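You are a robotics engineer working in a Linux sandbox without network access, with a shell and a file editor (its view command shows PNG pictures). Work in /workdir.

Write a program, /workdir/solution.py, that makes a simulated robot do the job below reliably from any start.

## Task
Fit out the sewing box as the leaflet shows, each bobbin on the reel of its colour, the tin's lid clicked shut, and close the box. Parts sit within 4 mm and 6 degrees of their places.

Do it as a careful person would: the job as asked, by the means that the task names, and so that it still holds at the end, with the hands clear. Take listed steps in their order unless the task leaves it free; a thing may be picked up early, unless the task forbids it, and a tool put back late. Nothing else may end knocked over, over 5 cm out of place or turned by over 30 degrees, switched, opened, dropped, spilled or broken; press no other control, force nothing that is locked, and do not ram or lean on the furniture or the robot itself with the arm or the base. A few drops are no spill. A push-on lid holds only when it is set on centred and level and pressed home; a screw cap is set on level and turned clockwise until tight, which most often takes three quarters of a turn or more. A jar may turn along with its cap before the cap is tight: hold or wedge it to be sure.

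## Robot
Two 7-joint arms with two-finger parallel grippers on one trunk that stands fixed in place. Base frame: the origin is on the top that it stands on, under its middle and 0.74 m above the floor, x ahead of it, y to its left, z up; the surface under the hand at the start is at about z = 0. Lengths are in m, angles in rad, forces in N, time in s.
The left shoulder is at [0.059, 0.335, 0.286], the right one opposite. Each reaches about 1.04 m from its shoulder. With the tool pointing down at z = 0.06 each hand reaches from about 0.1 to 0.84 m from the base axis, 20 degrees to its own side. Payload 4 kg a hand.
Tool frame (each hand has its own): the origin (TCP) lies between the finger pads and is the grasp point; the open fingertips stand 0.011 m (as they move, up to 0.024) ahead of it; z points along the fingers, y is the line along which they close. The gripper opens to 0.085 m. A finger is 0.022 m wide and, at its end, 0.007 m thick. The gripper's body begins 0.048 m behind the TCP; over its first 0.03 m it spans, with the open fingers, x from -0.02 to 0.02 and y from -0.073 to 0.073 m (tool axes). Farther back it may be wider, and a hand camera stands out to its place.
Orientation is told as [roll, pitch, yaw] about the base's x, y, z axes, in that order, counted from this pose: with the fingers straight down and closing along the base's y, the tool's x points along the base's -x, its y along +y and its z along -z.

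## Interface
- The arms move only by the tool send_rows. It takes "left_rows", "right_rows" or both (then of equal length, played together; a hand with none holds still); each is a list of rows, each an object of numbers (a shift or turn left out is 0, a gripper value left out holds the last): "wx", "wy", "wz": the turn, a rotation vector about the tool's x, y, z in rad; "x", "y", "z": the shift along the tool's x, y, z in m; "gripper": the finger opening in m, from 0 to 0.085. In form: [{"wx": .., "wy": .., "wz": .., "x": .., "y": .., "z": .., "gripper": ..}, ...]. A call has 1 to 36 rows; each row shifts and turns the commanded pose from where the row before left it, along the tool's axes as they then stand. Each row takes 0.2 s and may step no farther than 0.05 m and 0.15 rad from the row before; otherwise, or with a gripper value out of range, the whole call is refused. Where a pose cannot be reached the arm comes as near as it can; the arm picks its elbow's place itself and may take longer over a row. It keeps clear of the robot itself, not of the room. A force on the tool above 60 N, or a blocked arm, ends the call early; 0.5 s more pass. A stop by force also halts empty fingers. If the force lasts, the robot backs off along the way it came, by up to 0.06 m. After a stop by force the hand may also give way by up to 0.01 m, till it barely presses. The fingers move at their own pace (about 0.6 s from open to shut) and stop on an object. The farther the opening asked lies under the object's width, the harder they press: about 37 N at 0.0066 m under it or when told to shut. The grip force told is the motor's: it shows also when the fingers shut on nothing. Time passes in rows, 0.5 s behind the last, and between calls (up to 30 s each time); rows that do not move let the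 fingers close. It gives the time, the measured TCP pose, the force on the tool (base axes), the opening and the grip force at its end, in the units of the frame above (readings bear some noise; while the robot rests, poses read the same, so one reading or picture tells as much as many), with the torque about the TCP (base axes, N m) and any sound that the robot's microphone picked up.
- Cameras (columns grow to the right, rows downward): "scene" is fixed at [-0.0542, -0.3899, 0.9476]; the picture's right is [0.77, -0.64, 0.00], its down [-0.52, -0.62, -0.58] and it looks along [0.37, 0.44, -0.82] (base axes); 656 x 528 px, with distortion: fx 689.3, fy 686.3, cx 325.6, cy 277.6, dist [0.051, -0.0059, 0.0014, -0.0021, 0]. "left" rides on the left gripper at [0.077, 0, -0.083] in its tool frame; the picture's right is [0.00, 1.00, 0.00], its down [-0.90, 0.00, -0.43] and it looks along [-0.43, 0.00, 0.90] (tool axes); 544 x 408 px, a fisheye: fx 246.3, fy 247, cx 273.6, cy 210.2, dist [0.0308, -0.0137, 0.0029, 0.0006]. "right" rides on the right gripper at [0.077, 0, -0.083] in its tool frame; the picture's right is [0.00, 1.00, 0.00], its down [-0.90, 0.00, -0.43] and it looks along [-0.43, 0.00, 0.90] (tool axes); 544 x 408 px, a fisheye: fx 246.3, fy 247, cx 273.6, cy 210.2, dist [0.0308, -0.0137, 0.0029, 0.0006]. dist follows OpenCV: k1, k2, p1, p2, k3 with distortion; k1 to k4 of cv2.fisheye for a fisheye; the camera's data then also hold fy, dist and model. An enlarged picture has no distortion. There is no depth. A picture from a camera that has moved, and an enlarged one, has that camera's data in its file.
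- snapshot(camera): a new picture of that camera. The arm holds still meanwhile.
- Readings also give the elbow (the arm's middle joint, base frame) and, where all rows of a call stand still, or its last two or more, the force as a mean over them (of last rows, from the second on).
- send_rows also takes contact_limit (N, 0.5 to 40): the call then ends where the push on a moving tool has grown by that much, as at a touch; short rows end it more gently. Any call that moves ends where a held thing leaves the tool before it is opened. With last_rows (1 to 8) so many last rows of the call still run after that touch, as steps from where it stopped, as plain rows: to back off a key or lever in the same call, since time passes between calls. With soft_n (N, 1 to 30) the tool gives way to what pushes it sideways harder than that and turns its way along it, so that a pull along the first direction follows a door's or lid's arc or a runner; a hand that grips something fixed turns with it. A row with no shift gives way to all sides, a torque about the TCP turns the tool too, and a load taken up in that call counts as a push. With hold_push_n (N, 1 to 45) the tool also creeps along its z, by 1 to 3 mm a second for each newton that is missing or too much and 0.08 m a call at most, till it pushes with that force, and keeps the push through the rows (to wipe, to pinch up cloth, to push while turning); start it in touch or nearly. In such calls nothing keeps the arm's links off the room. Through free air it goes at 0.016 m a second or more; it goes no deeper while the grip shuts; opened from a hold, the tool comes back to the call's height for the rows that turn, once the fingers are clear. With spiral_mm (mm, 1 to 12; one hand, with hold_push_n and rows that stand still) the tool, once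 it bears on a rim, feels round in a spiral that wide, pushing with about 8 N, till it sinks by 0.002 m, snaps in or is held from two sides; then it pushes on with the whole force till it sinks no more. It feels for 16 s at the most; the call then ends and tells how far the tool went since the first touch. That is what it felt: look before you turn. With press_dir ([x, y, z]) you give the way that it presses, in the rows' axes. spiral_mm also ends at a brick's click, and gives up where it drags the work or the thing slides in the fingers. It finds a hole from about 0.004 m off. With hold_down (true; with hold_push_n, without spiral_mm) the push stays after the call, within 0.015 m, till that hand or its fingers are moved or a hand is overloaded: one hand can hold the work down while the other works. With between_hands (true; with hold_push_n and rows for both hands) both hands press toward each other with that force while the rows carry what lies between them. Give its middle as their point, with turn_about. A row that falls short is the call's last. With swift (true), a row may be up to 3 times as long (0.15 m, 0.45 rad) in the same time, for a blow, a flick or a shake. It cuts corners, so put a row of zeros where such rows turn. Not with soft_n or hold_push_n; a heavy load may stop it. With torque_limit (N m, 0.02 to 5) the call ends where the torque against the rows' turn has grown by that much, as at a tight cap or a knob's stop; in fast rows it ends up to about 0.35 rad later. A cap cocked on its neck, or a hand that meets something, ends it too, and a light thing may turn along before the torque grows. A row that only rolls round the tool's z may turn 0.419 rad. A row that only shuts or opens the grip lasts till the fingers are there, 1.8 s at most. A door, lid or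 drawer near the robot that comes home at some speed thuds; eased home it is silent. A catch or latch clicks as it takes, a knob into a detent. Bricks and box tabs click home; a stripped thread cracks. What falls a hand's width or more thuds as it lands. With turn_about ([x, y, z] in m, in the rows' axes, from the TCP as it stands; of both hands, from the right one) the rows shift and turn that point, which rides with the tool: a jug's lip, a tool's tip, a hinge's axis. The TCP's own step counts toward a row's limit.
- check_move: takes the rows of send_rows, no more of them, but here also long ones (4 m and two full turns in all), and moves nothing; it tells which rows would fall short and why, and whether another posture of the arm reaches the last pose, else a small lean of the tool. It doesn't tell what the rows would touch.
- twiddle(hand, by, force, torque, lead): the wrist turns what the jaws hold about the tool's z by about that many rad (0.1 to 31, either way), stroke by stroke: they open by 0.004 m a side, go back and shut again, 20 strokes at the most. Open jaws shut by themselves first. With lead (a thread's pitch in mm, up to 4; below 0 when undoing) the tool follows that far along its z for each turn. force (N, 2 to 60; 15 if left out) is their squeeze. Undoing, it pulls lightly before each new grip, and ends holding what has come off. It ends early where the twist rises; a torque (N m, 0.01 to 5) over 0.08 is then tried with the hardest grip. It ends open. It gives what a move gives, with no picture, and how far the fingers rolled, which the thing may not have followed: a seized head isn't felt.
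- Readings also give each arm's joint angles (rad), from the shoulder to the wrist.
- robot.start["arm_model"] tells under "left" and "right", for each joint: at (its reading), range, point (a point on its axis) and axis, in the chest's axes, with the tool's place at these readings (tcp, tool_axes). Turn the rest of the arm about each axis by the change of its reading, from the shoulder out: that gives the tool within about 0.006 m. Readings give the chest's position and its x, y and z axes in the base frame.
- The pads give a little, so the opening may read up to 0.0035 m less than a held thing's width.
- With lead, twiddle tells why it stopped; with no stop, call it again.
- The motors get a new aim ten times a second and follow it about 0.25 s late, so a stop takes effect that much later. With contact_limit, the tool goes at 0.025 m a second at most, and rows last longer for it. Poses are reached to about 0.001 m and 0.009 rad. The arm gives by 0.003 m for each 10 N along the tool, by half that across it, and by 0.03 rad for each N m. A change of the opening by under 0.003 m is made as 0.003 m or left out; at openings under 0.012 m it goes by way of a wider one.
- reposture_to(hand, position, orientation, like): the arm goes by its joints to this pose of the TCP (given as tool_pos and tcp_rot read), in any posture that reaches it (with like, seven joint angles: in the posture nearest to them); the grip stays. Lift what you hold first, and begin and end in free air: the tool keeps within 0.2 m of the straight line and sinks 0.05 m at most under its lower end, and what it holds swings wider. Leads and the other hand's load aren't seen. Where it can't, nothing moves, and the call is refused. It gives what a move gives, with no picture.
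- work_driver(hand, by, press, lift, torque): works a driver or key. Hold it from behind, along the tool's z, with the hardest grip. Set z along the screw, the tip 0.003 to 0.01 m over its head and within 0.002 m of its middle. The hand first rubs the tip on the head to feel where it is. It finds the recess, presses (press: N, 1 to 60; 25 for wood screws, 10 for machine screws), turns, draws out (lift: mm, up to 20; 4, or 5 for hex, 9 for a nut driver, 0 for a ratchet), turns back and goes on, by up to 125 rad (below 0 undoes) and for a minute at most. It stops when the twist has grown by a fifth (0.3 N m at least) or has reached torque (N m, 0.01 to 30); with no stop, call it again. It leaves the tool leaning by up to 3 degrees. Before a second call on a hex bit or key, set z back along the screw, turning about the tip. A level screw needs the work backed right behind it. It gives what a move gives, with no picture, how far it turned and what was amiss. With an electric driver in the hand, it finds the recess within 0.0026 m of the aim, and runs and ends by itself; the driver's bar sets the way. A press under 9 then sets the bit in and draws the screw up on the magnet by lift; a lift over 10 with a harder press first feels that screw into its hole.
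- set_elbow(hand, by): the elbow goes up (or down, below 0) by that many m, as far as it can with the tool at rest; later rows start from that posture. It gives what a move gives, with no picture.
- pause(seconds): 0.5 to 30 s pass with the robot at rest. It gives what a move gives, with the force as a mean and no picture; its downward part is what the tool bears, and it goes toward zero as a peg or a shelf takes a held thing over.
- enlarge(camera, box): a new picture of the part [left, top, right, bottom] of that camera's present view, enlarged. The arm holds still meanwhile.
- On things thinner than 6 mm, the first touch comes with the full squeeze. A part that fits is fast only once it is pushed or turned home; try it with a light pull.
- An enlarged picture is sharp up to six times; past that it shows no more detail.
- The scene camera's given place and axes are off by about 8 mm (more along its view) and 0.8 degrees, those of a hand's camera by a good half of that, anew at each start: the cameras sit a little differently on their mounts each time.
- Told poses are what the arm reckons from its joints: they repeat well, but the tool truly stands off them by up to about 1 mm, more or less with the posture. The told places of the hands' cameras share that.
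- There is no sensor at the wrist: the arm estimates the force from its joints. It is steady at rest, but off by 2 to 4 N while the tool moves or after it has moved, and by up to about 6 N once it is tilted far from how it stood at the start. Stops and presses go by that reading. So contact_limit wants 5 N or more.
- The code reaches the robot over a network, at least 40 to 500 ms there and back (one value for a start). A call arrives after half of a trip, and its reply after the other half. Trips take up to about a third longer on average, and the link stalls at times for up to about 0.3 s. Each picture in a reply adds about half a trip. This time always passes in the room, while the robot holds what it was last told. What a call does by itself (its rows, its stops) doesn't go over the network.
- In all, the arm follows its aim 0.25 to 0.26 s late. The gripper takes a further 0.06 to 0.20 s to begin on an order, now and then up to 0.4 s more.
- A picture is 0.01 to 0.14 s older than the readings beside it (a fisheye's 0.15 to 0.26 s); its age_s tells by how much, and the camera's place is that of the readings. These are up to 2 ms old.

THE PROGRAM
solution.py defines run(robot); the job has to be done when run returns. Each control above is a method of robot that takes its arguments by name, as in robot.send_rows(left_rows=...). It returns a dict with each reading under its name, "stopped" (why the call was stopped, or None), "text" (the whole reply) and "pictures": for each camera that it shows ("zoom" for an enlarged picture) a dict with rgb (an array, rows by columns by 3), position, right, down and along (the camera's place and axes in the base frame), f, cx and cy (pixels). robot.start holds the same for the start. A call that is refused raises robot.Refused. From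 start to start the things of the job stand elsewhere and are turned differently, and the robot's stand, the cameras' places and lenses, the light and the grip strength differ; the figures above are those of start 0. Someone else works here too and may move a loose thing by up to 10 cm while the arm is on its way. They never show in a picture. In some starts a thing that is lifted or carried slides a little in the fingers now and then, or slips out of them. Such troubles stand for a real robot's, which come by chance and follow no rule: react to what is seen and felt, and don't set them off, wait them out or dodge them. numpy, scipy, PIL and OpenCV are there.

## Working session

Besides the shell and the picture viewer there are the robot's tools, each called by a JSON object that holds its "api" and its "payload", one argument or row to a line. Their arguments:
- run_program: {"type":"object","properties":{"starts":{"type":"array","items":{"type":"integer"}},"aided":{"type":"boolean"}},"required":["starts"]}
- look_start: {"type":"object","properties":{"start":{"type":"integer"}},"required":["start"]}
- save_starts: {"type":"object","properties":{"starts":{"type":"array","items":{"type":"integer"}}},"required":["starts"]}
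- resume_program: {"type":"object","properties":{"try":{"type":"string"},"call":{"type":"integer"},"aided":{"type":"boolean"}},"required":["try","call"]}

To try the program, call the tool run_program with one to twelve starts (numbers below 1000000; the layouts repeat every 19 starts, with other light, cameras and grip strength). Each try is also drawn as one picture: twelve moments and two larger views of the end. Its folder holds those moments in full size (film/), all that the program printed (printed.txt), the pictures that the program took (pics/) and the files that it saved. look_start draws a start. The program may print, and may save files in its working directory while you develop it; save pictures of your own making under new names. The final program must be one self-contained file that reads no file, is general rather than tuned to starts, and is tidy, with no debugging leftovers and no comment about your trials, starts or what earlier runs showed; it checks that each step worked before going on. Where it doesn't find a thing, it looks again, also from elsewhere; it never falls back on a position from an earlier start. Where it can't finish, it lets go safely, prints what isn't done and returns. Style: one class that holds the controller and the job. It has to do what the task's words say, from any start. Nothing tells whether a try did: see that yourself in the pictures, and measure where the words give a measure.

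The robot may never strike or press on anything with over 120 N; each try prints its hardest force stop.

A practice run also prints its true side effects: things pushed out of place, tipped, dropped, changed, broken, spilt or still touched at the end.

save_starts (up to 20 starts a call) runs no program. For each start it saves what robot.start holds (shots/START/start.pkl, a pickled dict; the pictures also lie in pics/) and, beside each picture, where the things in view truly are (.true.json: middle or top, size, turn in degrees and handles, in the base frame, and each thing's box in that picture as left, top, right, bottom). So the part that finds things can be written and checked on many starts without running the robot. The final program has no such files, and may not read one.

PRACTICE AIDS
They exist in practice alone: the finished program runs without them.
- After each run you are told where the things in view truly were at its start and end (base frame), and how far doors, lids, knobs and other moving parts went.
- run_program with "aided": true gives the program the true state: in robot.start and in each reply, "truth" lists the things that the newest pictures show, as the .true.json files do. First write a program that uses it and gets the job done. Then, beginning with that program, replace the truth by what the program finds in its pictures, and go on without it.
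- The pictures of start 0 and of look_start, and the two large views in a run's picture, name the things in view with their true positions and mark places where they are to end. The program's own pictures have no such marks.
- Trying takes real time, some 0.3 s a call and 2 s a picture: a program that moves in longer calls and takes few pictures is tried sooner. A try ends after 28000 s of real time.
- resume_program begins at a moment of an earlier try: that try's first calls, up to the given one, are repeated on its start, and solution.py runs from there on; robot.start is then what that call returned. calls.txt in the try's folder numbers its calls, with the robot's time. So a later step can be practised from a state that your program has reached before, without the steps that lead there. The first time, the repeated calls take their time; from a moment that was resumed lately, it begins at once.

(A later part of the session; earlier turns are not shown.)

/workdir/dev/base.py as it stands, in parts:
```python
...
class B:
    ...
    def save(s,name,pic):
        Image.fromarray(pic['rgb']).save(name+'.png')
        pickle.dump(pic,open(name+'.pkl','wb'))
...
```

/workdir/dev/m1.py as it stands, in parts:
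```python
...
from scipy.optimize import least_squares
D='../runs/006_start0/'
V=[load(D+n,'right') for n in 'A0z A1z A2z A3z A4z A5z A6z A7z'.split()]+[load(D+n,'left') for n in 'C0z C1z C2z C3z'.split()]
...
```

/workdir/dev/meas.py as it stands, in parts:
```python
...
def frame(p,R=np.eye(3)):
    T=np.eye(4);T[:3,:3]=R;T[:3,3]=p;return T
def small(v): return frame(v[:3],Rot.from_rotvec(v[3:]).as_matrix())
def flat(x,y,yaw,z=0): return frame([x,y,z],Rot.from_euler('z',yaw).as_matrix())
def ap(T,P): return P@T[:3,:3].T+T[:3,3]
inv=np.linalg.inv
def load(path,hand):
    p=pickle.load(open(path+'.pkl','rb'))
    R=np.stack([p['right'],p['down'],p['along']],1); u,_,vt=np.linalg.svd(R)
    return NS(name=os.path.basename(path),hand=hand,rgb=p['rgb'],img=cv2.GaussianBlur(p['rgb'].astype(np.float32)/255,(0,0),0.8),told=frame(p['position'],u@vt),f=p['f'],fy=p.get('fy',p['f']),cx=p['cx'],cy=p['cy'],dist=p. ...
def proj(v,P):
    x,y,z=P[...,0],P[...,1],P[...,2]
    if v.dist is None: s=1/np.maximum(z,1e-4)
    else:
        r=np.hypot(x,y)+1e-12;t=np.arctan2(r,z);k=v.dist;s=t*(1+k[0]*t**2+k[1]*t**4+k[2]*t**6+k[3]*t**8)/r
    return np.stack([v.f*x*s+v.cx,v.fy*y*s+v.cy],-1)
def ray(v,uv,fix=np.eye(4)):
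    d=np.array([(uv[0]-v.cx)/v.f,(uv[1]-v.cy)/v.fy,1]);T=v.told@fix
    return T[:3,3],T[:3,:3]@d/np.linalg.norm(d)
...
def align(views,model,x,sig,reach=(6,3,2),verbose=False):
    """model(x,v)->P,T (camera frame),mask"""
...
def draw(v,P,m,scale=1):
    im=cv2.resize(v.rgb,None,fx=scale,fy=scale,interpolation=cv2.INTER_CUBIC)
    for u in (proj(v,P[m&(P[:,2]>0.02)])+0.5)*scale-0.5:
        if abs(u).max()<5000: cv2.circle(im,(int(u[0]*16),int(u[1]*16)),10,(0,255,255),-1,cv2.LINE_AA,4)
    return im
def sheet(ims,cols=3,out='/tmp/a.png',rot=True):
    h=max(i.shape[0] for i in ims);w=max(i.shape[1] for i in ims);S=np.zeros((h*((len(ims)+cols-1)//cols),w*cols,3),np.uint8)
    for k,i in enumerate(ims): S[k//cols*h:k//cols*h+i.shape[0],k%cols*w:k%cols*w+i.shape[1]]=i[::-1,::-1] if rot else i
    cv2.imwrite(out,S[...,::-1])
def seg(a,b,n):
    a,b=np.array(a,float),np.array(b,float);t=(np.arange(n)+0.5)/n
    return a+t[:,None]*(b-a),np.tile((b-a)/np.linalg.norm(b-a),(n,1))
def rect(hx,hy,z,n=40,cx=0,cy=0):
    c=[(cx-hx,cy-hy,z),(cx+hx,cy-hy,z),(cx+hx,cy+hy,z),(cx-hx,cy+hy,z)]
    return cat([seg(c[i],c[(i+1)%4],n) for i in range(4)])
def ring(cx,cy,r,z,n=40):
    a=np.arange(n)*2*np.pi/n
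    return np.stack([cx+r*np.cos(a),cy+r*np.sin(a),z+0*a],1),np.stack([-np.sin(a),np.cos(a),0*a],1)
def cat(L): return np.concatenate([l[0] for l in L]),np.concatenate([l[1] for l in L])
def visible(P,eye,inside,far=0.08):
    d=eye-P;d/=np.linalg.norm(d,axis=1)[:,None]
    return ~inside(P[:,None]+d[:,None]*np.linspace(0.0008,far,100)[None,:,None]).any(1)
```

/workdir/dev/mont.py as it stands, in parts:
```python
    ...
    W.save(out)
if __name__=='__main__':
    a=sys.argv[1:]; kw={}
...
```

View /tmp/a.png

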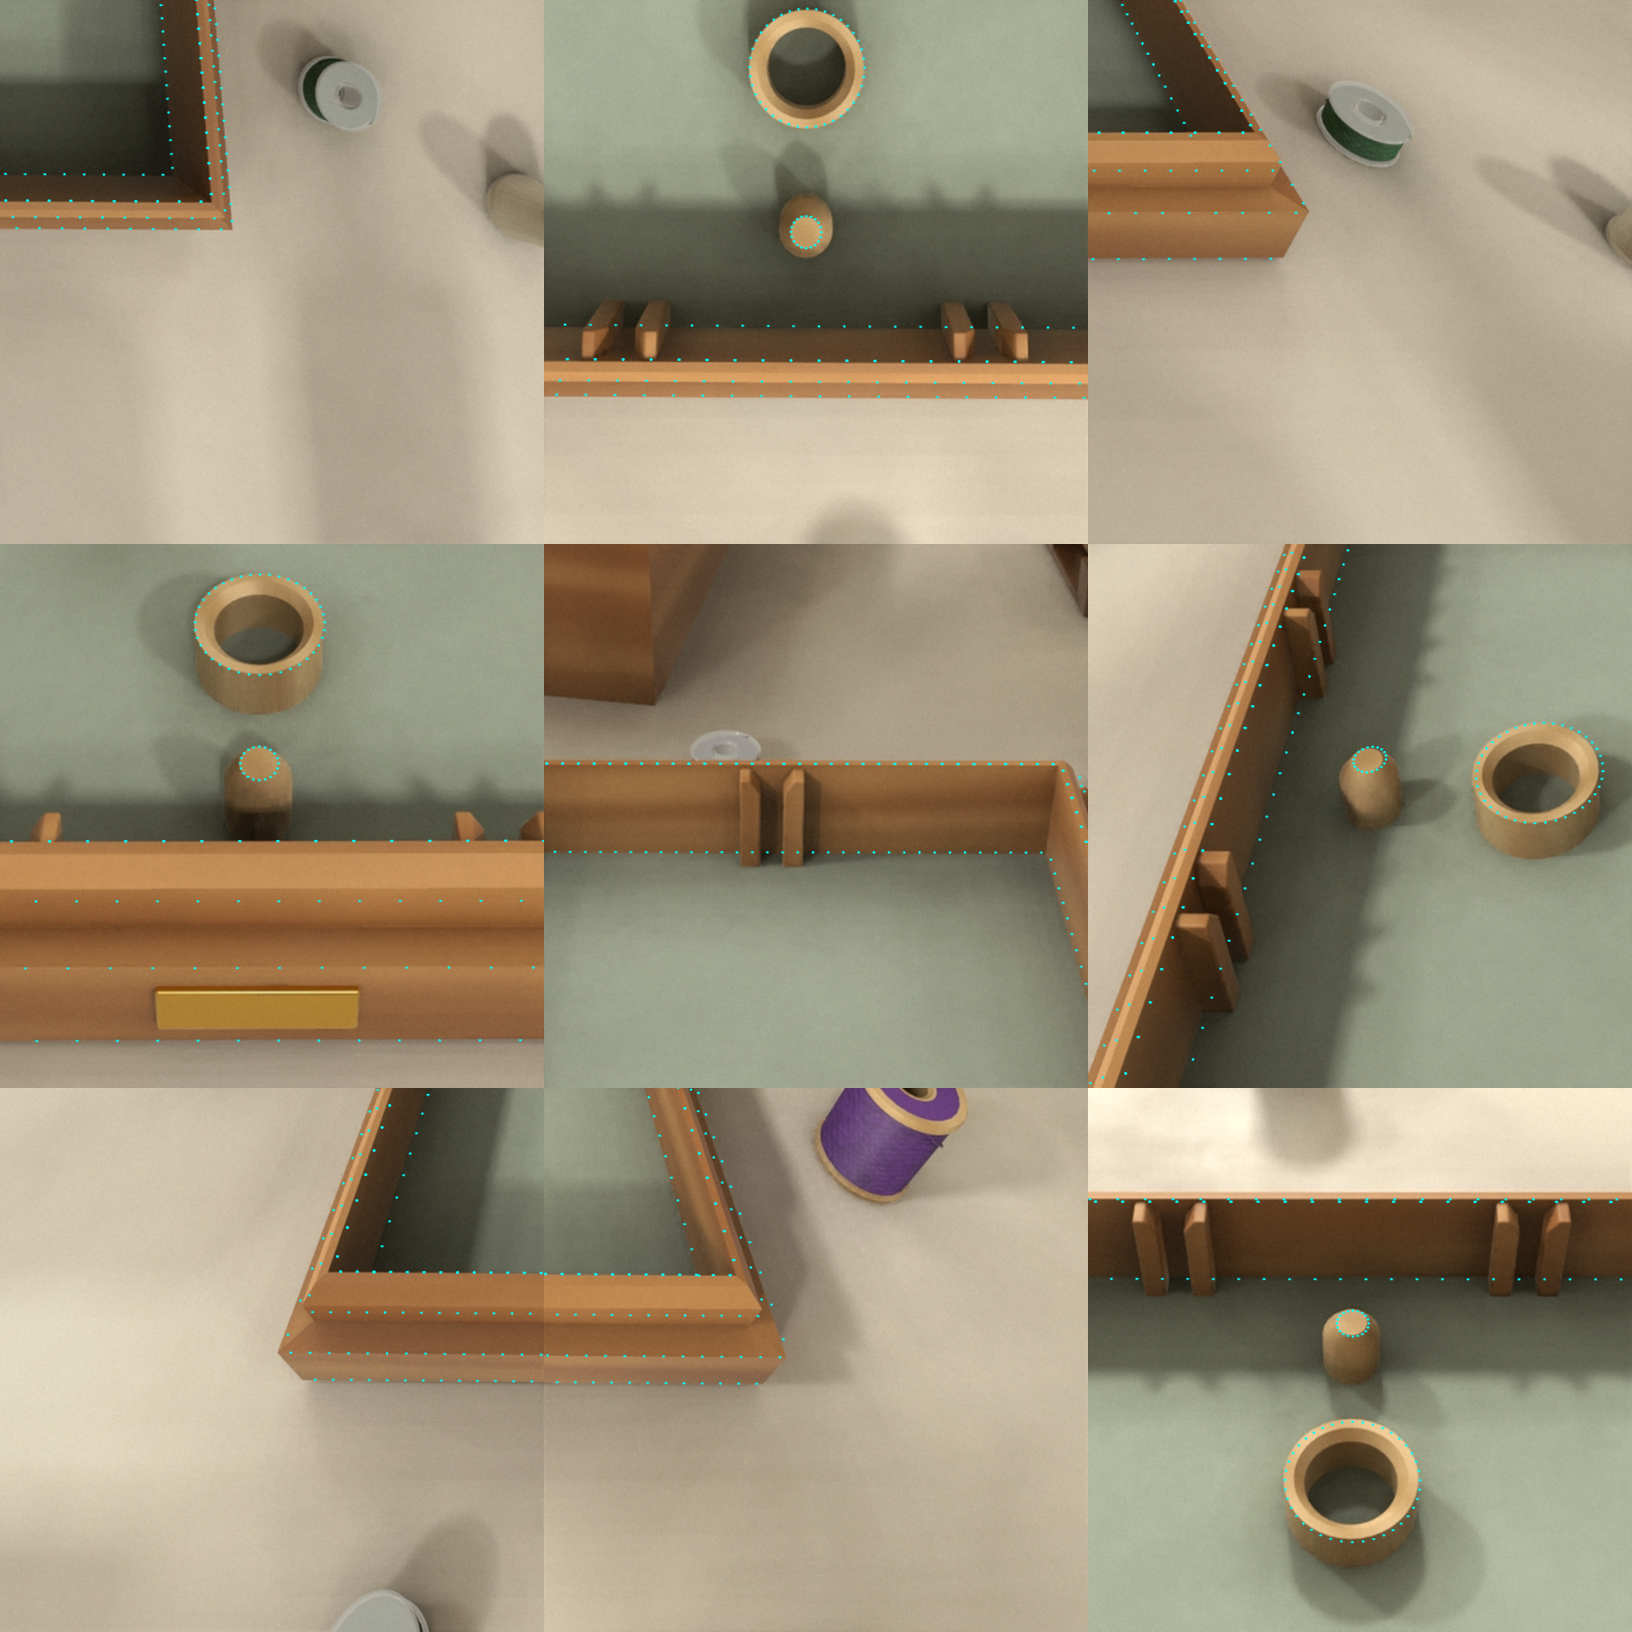

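```bash
cd /workdir/dev; cat > m2.py <<'EOF'
from meas import *
D='../runs/006_start0/'
V=[load(D+n,'right') for n in 'A0z A1z A2z A3z A4z A5z A6z A7z A0_0 A0_1 A0_2 A0_3 A0_4 A1_0 A1_1 A1_2 A3_0 A3_1 A5_0 A5_1 A7_0 A7_1 A7_2 A7_3 B0z B2z B3z'.split()]+[load(D+n,'left') for n in 'C0z C1z C2z C3z E0z'.split()]
G=sorted({v.name[:2] for v in V})
names='h ix iy fz zi wt top w zo rx rr rz px pr pz gx gs gw gd fy rin rinz pr2 pz2'.split()
d0=[.02,.08,.12,.0063,.0342,.0015,.036,.0053,.032,-.02,.0135,.018,-.056,.0035,.0214,.0155,.003,.007,.006,.040,.0092,.016,.006,.016]
def boxmodel(d):
    h,ix,iy,fz,zi,wt,top,w,zo,rx,rr,rz,px,pr,pz,gx,gs,gw,gd,fy,rin,rinz,pr2,pz2=d
    def inside(P):
        ax,ay,z=abs(P[...,0]),abs(P[...,1]),P[...,2];e=np.maximum(ax-ix,ay-iy)
        g=((abs(abs(P[...,0]-gx)-(gs+gw)/2)<(gw-gs)/2-2e-4)&(ay>iy-gd+2e-4)&(ay<iy)|(abs(abs(ay-fy)-(gs+gw)/2)<(gw-gs)/2-2e-4)&(P[...,0]<-ix+gd-2e-4)&(ax<ix))&(z<0.032)
        r=np.hypot(P[...,0]-rx,P[...,1]);g|=(r<rr-3e-4)&(r>rin+3e-4)&(z<np.interp(r,[rin,rr-.001],[rinz,rz])-3e-4)
        return g|(e>1e-4)&(((ax<.0909)&(ay<.1309)&(z<h-1e-4))|((e<w-1e-4)&(z<np.interp(e,[0,wt,w],[zi,top,zo])-1e-4)))
    L=[rect(.091,.131,h),rect(ix,iy,fz),rect(ix,iy,zi),rect(ix+wt,iy+wt,top),rect(ix+w,iy+w,zo),rect(ix+w,iy+w,h),rect(.091,.131,0),ring(rx,0,rr,rz),ring(rx,0,rin,rinz),ring(px,0,pr,pz,20)]
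    for s in (-1,1):
        for o in (-gw,-gs,gs,gw):
            L+=[seg((gx+o,s*(iy-gd),.008),(gx+o,s*(iy-gd),.027),8),seg((-ix+gd,s*fy+o,.008),(-ix+gd,s*fy+o,.027),8)]
    return cat(L),inside
nd=len(d0)
def cam(x,v):
    k=16+nd+3*G.index(v.name[:2])
    return inv(frame(x[k:k+3])@v.told@small(x[:6] if v.hand=='right' else x[6:12]))
cache={}
def model(x,v):
    key=x[16:16+nd].tobytes()
    if key not in cache: cache[key]=boxmodel(x[16:16+nd])
    (P,T),ins=cache[key];M=cam(x,v)@flat(*x[12:16])
    if x is not getattr(v,'xk',None) and getattr(v,'xk',None) is not None and np.count_nonzero(x!=v.xk)==1: m=None
    else: m=visible(P,inv(M)[:3,3],ins); v.xk=x
    return ap(M,P),T@M[:3,:3].T,m
x=np.r_[np.load('x1.npy')[:16],d0,np.zeros(3*len(G))]
sig=np.r_[[.001]*3,[.003]*3,[.001]*3,[.003]*3,.001,.001,.003,1e-5,[.001]*nd,[1e-5]*3*len(G)]
x,e=align(V,model,x,sig,(5,3),True)
sig[16+nd:]=1e-4
x,e=align(V,model,x,sig,(4,3,2),True);print(np.round(x[:16]*1000,2));print(dict(zip(names,np.round(x[16:16+nd]*1000,2).tolist())))
print(dict(zip(G,np.round(x[16+nd:].reshape(-1,3)*1000,2).tolist())))
np.save('x2.npy',x)
W=[v for v in V if v.name in 'A0_3 A0_4 A1_1 A7_0 A7_1 A5_0'.split()]
sheet([draw(v,*model(x.copy(),v)[::2]) for v in W])
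EOF
time python3 m2.py
```

```text
A0z:0.84/0.47 A1z:0.85/0.47 A2z:0.80/0.65 A3z:0.84/0.50 A4z:0.81/0.58 A5z:0.78/0.59 A6z:0.86/0.55 A7z:0.84/0.58 A0_0:0.88/0.33 A0_1:0.89/0.33 A0_2:0.87/0.42 A0_3:0.87/0.36 A0_4:0.87/0.45 A1_0:0.87/0.60 A1_1:0.85/0.58 A1_2:0.84/0.57 A3_0:0.87/0.58 A3_1:0.87/0.46 A5_0:0.81/0.77 A5_1:0.88/0.44 A7_0:0.72/0.60 A7_1:0.81/0.92 A7_2:0.85/0.57 A7_3:0.67/0.86 B0z:0.72/0.78 B3z:0.90/0.31 C0z:0.86/0.48 C1z:0.81/0.72 C2z:0.80/0.65 C3z:0.74/0.86 E0z:0.77/0.41
A0z:0.83/0.42 A1z:0.86/0.39 A2z:0.81/0.54 A3z:0.84/0.46 A4z:0.82/0.52 A5z:0.79/0.57 A6z:0.87/0.45 A7z:0.84/0.50 A0_0:0.88/0.28 A0_1:0.88/0.42 A0_2:0.87/0.36 A0_3:0.88/0.27 A0_4:0.88/0.39 A1_0:0.89/0.34 A1_1:0.87/0.40 A1_2:0.87/0.42 A3_0:0.88/0.34 A3_1:0.88/0.45 A5_0:0.86/0.54 A5_1:0.87/0.49 A7_0:0.85/0.56 A7_1:0.88/0.48 A7_2:0.86/0.35 A7_3:0.89/0.33 B0z:0.78/0.44 B3z:0.90/0.40 C0z:0.87/0.33 C1z:0.86/0.40 C2z:0.83/0.44 C3z:0.89/0.31 E0z:0.79/0.42
[-1.3200e+00 -1.6300e+00 -5.2900e+00  2.9800e+00  1.1600e+00  2.7000e-01
 -3.9200e+00 -3.8900e+00  1.7900e+00 -1.6900e+00  8.0400e+00 -6.3000e+00
  2.8447e+02  1.8557e+02  1.2600e+00  0.0000e+00]
{'h': 20.2, 'ix': 79.88, 'iy': 119.91, 'fz': 6.63, 'zi': 34.3, 'wt': 2.2, 'top': 34.26, 'w': 5.17, 'zo': 30.2, 'rx': -20.01, 'rr': 13.55, 'rz': 18.28, 'px': -56.04, 'pr': 3.43, 'pz': 21.42, 'gx': 13.26, 'gs': 2.82, 'gw': 8.1, 'gd': 5.79, 'fy': 39.87, 'rin': 9.32, 'rinz': 16.25, 'pr2': 6.0, 'pz2': 16.0}
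{'A0': [0.23, 0.06, -0.05], 'A1': [-0.1, -0.17, 0.4], 'A2': [0.39, 0.25, -0.14], 'A3': [0.14, -0.15, -0.07], 'A4': [0.29, -0.1, 0.03], 'A5': [0.13, 0.06, -0.41], 'A6': [0.1, -0.2, 0.05], 'A7': [0.79, 0.09, 0.25], 'B0': [0.14, -0.07, -0.06], 'B2': [0.0, 0.0, 0.0], 'B3': [0.0, -0.01, -0.01], 'C0': [-0.41, 0.08, 0.01], 'C1': [-0.59, -0.24, 0.02], 'C2': [-0.2, 0.19, -0.06], 'C3': [-0.72, 0.17, 0.04], 'E0': [-0.19, 0.05, -0.02]}
real	0m4.631s
user	0m5.595s
sys	0m0.292s
```

View /tmp/a.png

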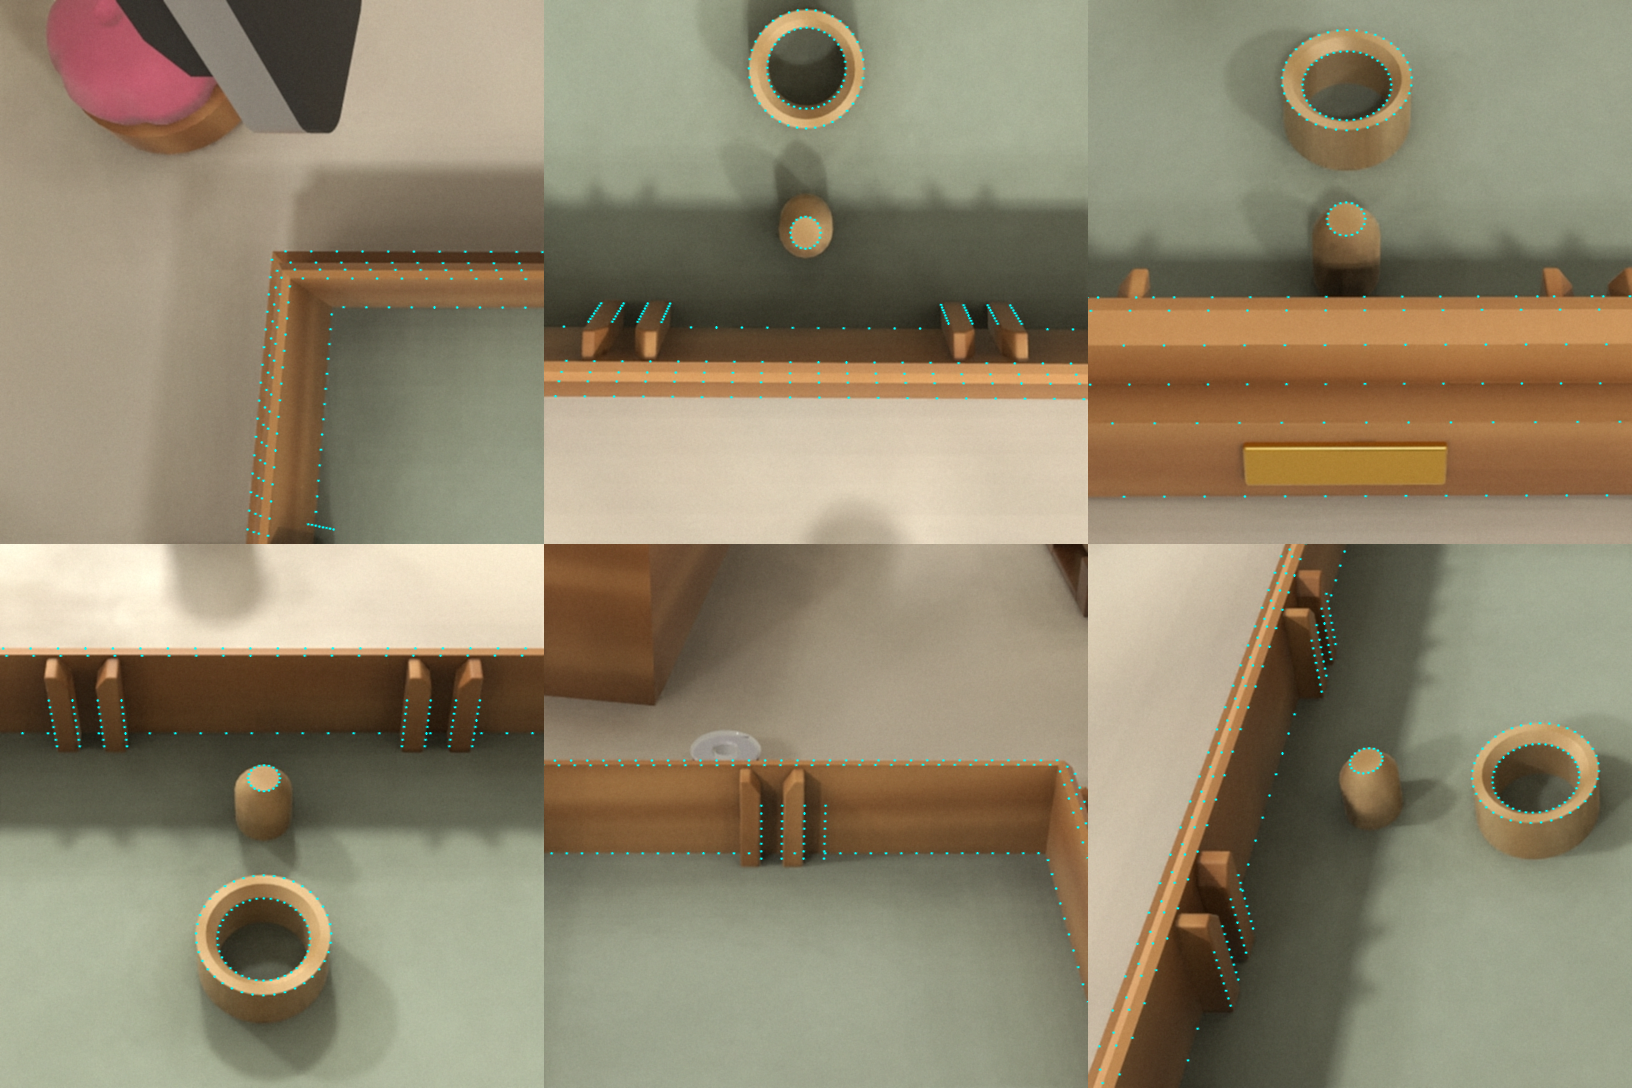

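```bash
cd /workdir/dev; sed -i 's/.0214,.0155,.003,.007,/.0214,.008,.0028,.008,/; s/.0015,.036,.0053,.032/.0022,.0342,.0052,.030/' m2.py; python3 m2.py | sed -n 5p; cat > m3.py <<'EOF'
from meas import *
D='../runs/006_start0/';D4='../runs/004_start0/'
X=np.load('x2.npy');FIX=dict(right=small(X[:6]),left=small(X[6:12]))
def cam(v): return inv(v.told@FIX[v.hand])
def R(ns,d=D): return [load(d+n,'right') for n in ns.split()]
def Lf(ns,d=D): return [load(d+n,'left') for n in ns.split()]
def hit(v,uv,z):
    o,d=ray(v,uv,FIX[v.hand]);return o+d*(z-o[2])/d[2]
def profile(v,c,zs=(-0.003,0.07),rmax=0.03,px=10000):
    """picture resampled on the upright plane through c that faces the camera"""
    e=inv(cam(v))[:3,3];a=np.array([-(c[1]-e[1]),c[0]-e[0],0]);a/=np.linalg.norm(a)
    r,z=np.meshgrid(np.arange(rmax,-rmax,-1/px),np.arange(zs[1],zs[0],-1/px))
    P=np.array([c[0],c[1],0])+r[...,None]*a+z[...,None]*np.array([0,0,1.])
    return cv2.remap(v.rgb,proj(v,ap(cam(v),P)).astype(np.float32),None,cv2.INTER_CUBIC)
def lathe(prof,rings,eye,n=6):
    L=[ring(0,0,r,z,36) for r,z in rings];rho=np.hypot(*eye[:2]);az=np.arctan2(eye[1],eye[0])
    for (r0,z0),(r1,z1) in zip(prof,prof[1:]):
        if abs(z1-z0)<1e-5: continue
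        k=(r1-r0)/(z1-z0);c=(r0+k*(eye[2]-z0))/rho
        for s in (-1,1):
            a=az+s*np.arccos(np.clip(c,-1,1));u=np.array([np.cos(a),np.sin(a)])
            L.append(seg((*(r0*u),z0),(*(r1*u),z1),n))
    return cat(L)
def fitround(V,c,build,d0,reach=(10,6,3),zs=1e-5):
    G=sorted({v.name[:2] for v in V});nd=len(d0)
    def model(x,v):
        k=2+nd+2*G.index(v.name[:2]);M=cam(v)@flat(x[0]+x[k],x[1]+x[k+1],0);eye=inv(M)[:3,3];prof,rings=build(*x[2:2+nd])
        P,T=lathe(prof,rings,eye);pr=np.array(prof)
        ins=lambda Q:(np.hypot(Q[...,0],Q[...,1])<np.interp(Q[...,2],pr[:,1],pr[:,0],0,0)-2e-4)&(Q[...,2]<pr[-1,1]-2e-4)
        return ap(M,P),T@M[:3,:3].T,visible(P,eye,ins)
    x=np.r_[c,np.array(d0)/1000,np.zeros(2*len(G))];sig=np.r_[.002,.002,[.0005]*nd,[1e-4]*2*len(G)]
    x,e=align(V,model,x,sig,reach,True);print(np.round(x*1000,2).tolist())
    out=[]
    for v in V:
        P,T,m=model(x,v);uv=proj(v,P);lo,hi=uv.min(0)-15,uv.max(0)+15;s=400/max(hi-lo);w=NS(**vars(v))
        w.rgb=cv2.warpAffine(v.rgb,np.array([[s,0,-lo[0]*s],[0,s,-lo[1]*s]]),(400,400),flags=cv2.INTER_CUBIC);w.f*=s;w.fy*=s;w.cx=(w.cx-lo[0])*s;w.cy=(w.cy-lo[1])*s
        out.append(draw(w,P,m))
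    return out
if __name__=='__main__':
    ims=[]
    print('reel');ims+=fitround(R('B3_1 B2_2')+R('rail0_1 rail1_1',D4),(0.433,-0.042),lambda r,h,f,t,l,o:([(r,0),(r,f),(t,f+1e-6),(t,h-f-1e-6),(r,h-f),(r,h)],[(r,0),(r,h),(r,h-f),(l,h),(o,h)]),(13,44,3,12.3,10.5,5.2))
    print('bobbin');ims+=fitround(R('B1_0 A1_0 A0_0 B0_1'),(0.229,0.010),lambda r,h,f,t,o:([(r,0),(r,f),(t,f+1e-6),(t,h-f-1e-6),(r,h-f),(r,h)],[(r,0),(r,h),(r,h-f),(o,h),(t,f)]),(10.2,11.7,0.8,9.4,3.2))
    for n,v,uv,z in (('tin',R('B3_0')[0],None,0),): pass
    sheet(ims,4)
    for n,uv,z in (('B1z',(544-234,544-236),0.021),('B2_0',(544-278,544-222),0.024),('B4_0',(544-378,544-102),0.011),('B4_1',(544-412,544-330),0.0)): print(n,hit(R(n)[0],uv,z))
EOF
python3 m3.py
```

```text
{'h': 20.21, 'ix': 79.88, 'iy': 119.91, 'fz': 6.63, 'zi': 34.31, 'wt': 2.2, 'top': 34.27, 'w': 5.17, 'zo': 30.21, 'rx': -20.01, 'rr': 13.55, 'rz': 18.28, 'px': -56.04, 'pr': 3.43, 'pz': 21.42, 'gx': 7.91, 'gs': 2.9, 'gw': 8.04, 'gd': 5.8, 'fy': 39.89, 'rin': 9.32, 'rinz': 16.25, 'pr2': 6.0, 'pz2': 16.0}
reel
B3_1:0.84/0.61 B2_2:0.86/0.60 rail0_1:0.79/0.67 rail1_1:0.83/0.63
[432.44, -40.58, 12.88, 42.28, 2.92, 12.16, 10.67, 5.42, 0.13, -0.05, -0.05, 0.03, -0.09, 0.03]
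bobbin
B1_0:0.80/0.60 A1_0:0.82/0.57 A0_0:0.83/0.59 B0_1:0.84/0.53
[228.13, 10.95, 10.21, 9.39, 0.13, 9.44, 3.15, 0.12, -0.19, -0.07, 0.33, -0.17, -0.29, 0.12, 0.15]
B1z [ 0.19606193 -0.04333993  0.021     ]
B2_0 [ 0.43314112 -0.20329521  0.024     ]
B4_0 [ 0.59785054 -0.07746102  0.011     ]
B4_1 [ 0.59419856 -0.22324181  0.        ]
```

View /tmp/a.png

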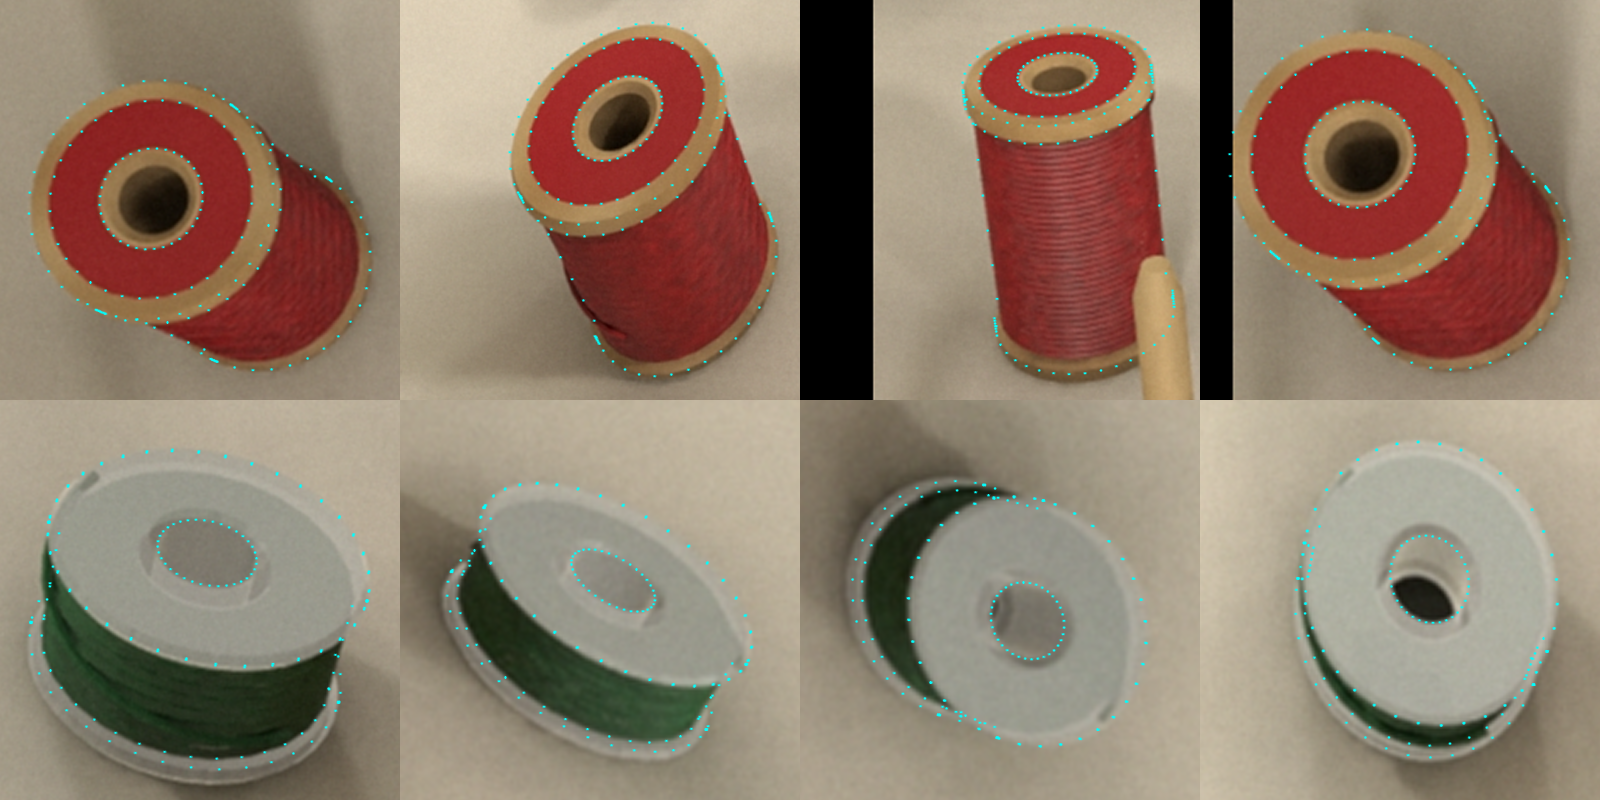

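```bash
cd /workdir/dev; python3 - <<'EOF'
s=open('m2.py').read()
s=s.replace("d0=[.02,.08,.12,.0063,.0342,.0022,.0342,.0052,.030,-.02,.0135,.018,-.056,.0035,.0214,.008,.0028,.008,.006,.040,.0092,.016,.006,.016]","d0=[.022,.08,.12,.0083,.036,.0022,.036,.0052,.032,-.02,.0135,.02,-.056,.0035,.0232,.008,.0028,.008,.006,.040,.0092,.018,.006,.0017]")
s=s.replace("rect(.091,.131,0)","rect(.091,.131,pz2)").replace("x=np.r_[np.load('x1.npy')[:16],d0,np.zeros(3*len(G))]","x=np.r_[np.load('x2.npy')[:16],d0,np.zeros(3*len(G))];x[2]-=.0015;x[8]-=.0015").replace("x,e=align(V,model,x,sig,(5,3),True)","sig[16+4]=sig[16+6]=1e-6;x,e=align(V,model,x,sig,(5,3))").replace("np.save('x2.npy',x)","np.save('x3.npy',x)")
open('m2.py','w').write(s)
EOF
python3 m2.py | tail -n 5; sed -i 's/x2.npy/x3.npy/' m3.py; cat > m4.py <<'EOF'
from m3 import *
ims=[]
print('reel');fitround(R('B3_1 B2_2')+R('rail0_1 rail1_1',D4),(0.433,-0.041),lambda r,h,f,t,l,o:([(r,0),(r,f),(t,f+1e-6),(t,h-f-1e-6),(r,h-f),(r,h)],[(r,0),(r,h),(r,h-f),(l,h),(o,h)]),(13,44,3,12.3,10.5,5.2))
print('bobbin');ims+=fitround(R('B1_0 A1_0 A0_0 B0_1'),(0.228,0.011),lambda r,h,f,g,t,o:([(r,0),(r,g),(t,g+1e-6),(t,h-f-1e-6),(r,h-f),(r,h)],[(r,0),(r,h),(r,h-f),(o,h),(t,g)]),(10.2,11.7,0.8,1.0,9.4,3.2))
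print('thimble');ims+=fitround(R('B1z B0_0')+R('th0z th0_1',D4),(0.196,-0.0433),lambda a,b,c,d,e,h:([(a,0),(a,.002),(b,.004),(c,.018),(d,.021),(e,h)],[(a,0),(e,h)]),(9.2,8.6,7.3,6.3,4.5,22.5),(14,8,4,3))
print('tin');ims+=fitround(R('B2_0 B3_0')+R('rail0_2 rail1_2',D4),(0.433,-0.2033),lambda a,b,c,h,i:([(a,0),(a,b),(c,b+1e-6),(c,h)],[(a,0),(a,b),(c,h),(i,h)]),(22,19,21,25,20),(14,8,4,3))
print('tinlid');ims+=fitround(R('B4_0 B4z B5z B5_0'),(0.598,-0.0775),lambda a,h,c,i:([(a,0),(a,c),(a-.0008,h)],[(a,0),(a-.0008,h),(i,h)]),(23,11,10,18),(14,8,4,3))
print('needle');ims+=fitround(R('B4_1 B4z B5z B5_1'),(0.595,-0.2235),lambda a,b,c,d,e,h,z1,z2:([(a,0),(a,z1),(b,z1+1e-6),(b,c),(d,c+.004),(e,h)],[(a,0),(b,z1),(b,z2)]),(8,8.3,52,6.5,3,59,36,39),(14,8,4,3))
sheet(ims,4)
EOF
python3 m4.py
```

```text
[-1.2900e+00 -6.7000e-01 -6.5100e+00  3.1600e+00  1.1900e+00  1.0000e-01
 -4.0000e+00 -3.0000e+00  4.1000e-01 -8.0000e-01  8.4600e+00 -6.4100e+00
  2.8453e+02  1.8542e+02  1.4500e+00 -6.0000e-02]
{'h': 21.85, 'ix': 79.87, 'iy': 119.89, 'fz': 8.31, 'zi': 36.0, 'wt': 2.19, 'top': 36.0, 'w': 5.17, 'zo': 31.88, 'rx': -20.01, 'rr': 13.55, 'rz': 19.95, 'px': -56.03, 'pr': 3.43, 'pz': 23.08, 'gx': 7.92, 'gs': 2.89, 'gw': 8.02, 'gd': 5.78, 'fy': 39.87, 'rin': 9.32, 'rinz': 17.92, 'pr2': 6.0, 'pz2': 1.66}
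{'A0': [-0.35, -0.11, 0.16], 'A1': [0.59, -0.33, 0.69], 'A2': [0.11, 0.59, 0.01], 'A3': [0.17, -0.49, 0.05], 'A4': [0.76, 0.16, 0.18], 'A5': [-0.01, -0.07, -0.32], 'A6': [0.17, -0.35, 0.09], 'A7': [0.86, 0.48, 0.45], 'B0': [0.04, -0.17, -0.04], 'B2': [0.0, 0.0, 0.0], 'B3': [0.0, -0.01, -0.01], 'C0': [-0.64, -0.17, 0.07], 'C1': [-0.54, 0.07, 0.07], 'C2': [-0.44, 0.13, -0.01], 'C3': [-0.56, 0.29, 0.08], 'E0': [-0.17, -0.03, 0.03]}
reel
B3_1:0.85/0.58 B2_2:0.86/0.60 rail0_1:0.80/0.62 rail1_1:0.84/0.59
[433.21, -40.42, 12.94, 42.56, 2.92, 12.22, 10.72, 5.45, -0.15, -0.24, 0.09, 0.01, 0.07, 0.23]
bobbin
B1_0:0.82/0.56 A1_0:0.86/0.53 A0_0:0.84/0.56 B0_1:0.84/0.50
[228.22, 10.89, 10.24, 10.44, 0.05, 1.31, 9.51, 3.16, 0.6, -0.32, -0.49, 0.13, -0.17, -0.19, 0.06, 0.37]
thimble
B1z:0.80/0.72 B0_0:0.77/0.61 th0z:0.85/0.48 th0_1:0.79/0.64
[194.13, -43.8, 9.57, 9.03, 7.95, 5.25, 5.38, 21.41, -0.12, -0.23, 0.18, 0.12, -0.06, 0.1]
tin
B2_0:0.69/0.74 B3_0:0.74/0.78 rail0_2:0.64/0.72 rail1_2:0.70/0.79
[433.58, -204.45, 22.09, 20.81, 21.2, 23.41, 21.22, -0.05, -0.12, 0.04, -0.22, 0.01, 0.34]
tinlid
B4_0:0.66/0.74 B4z:0.69/0.62 B5z:0.78/0.46 B5_0:0.69/0.57
[598.75, -76.86, 24.75, 11.21, 9.68, 19.13, -0.08, 0.18, 0.09, -0.18]
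needle
B4_1:0.71/0.69 B5_1:0.69/0.85
[595.16, -223.54, 7.37, 8.56, 50.93, 6.85, 2.15, 56.73, 35.82, 40.3, -0.02, 0.04, 0.02, -0.04]
```

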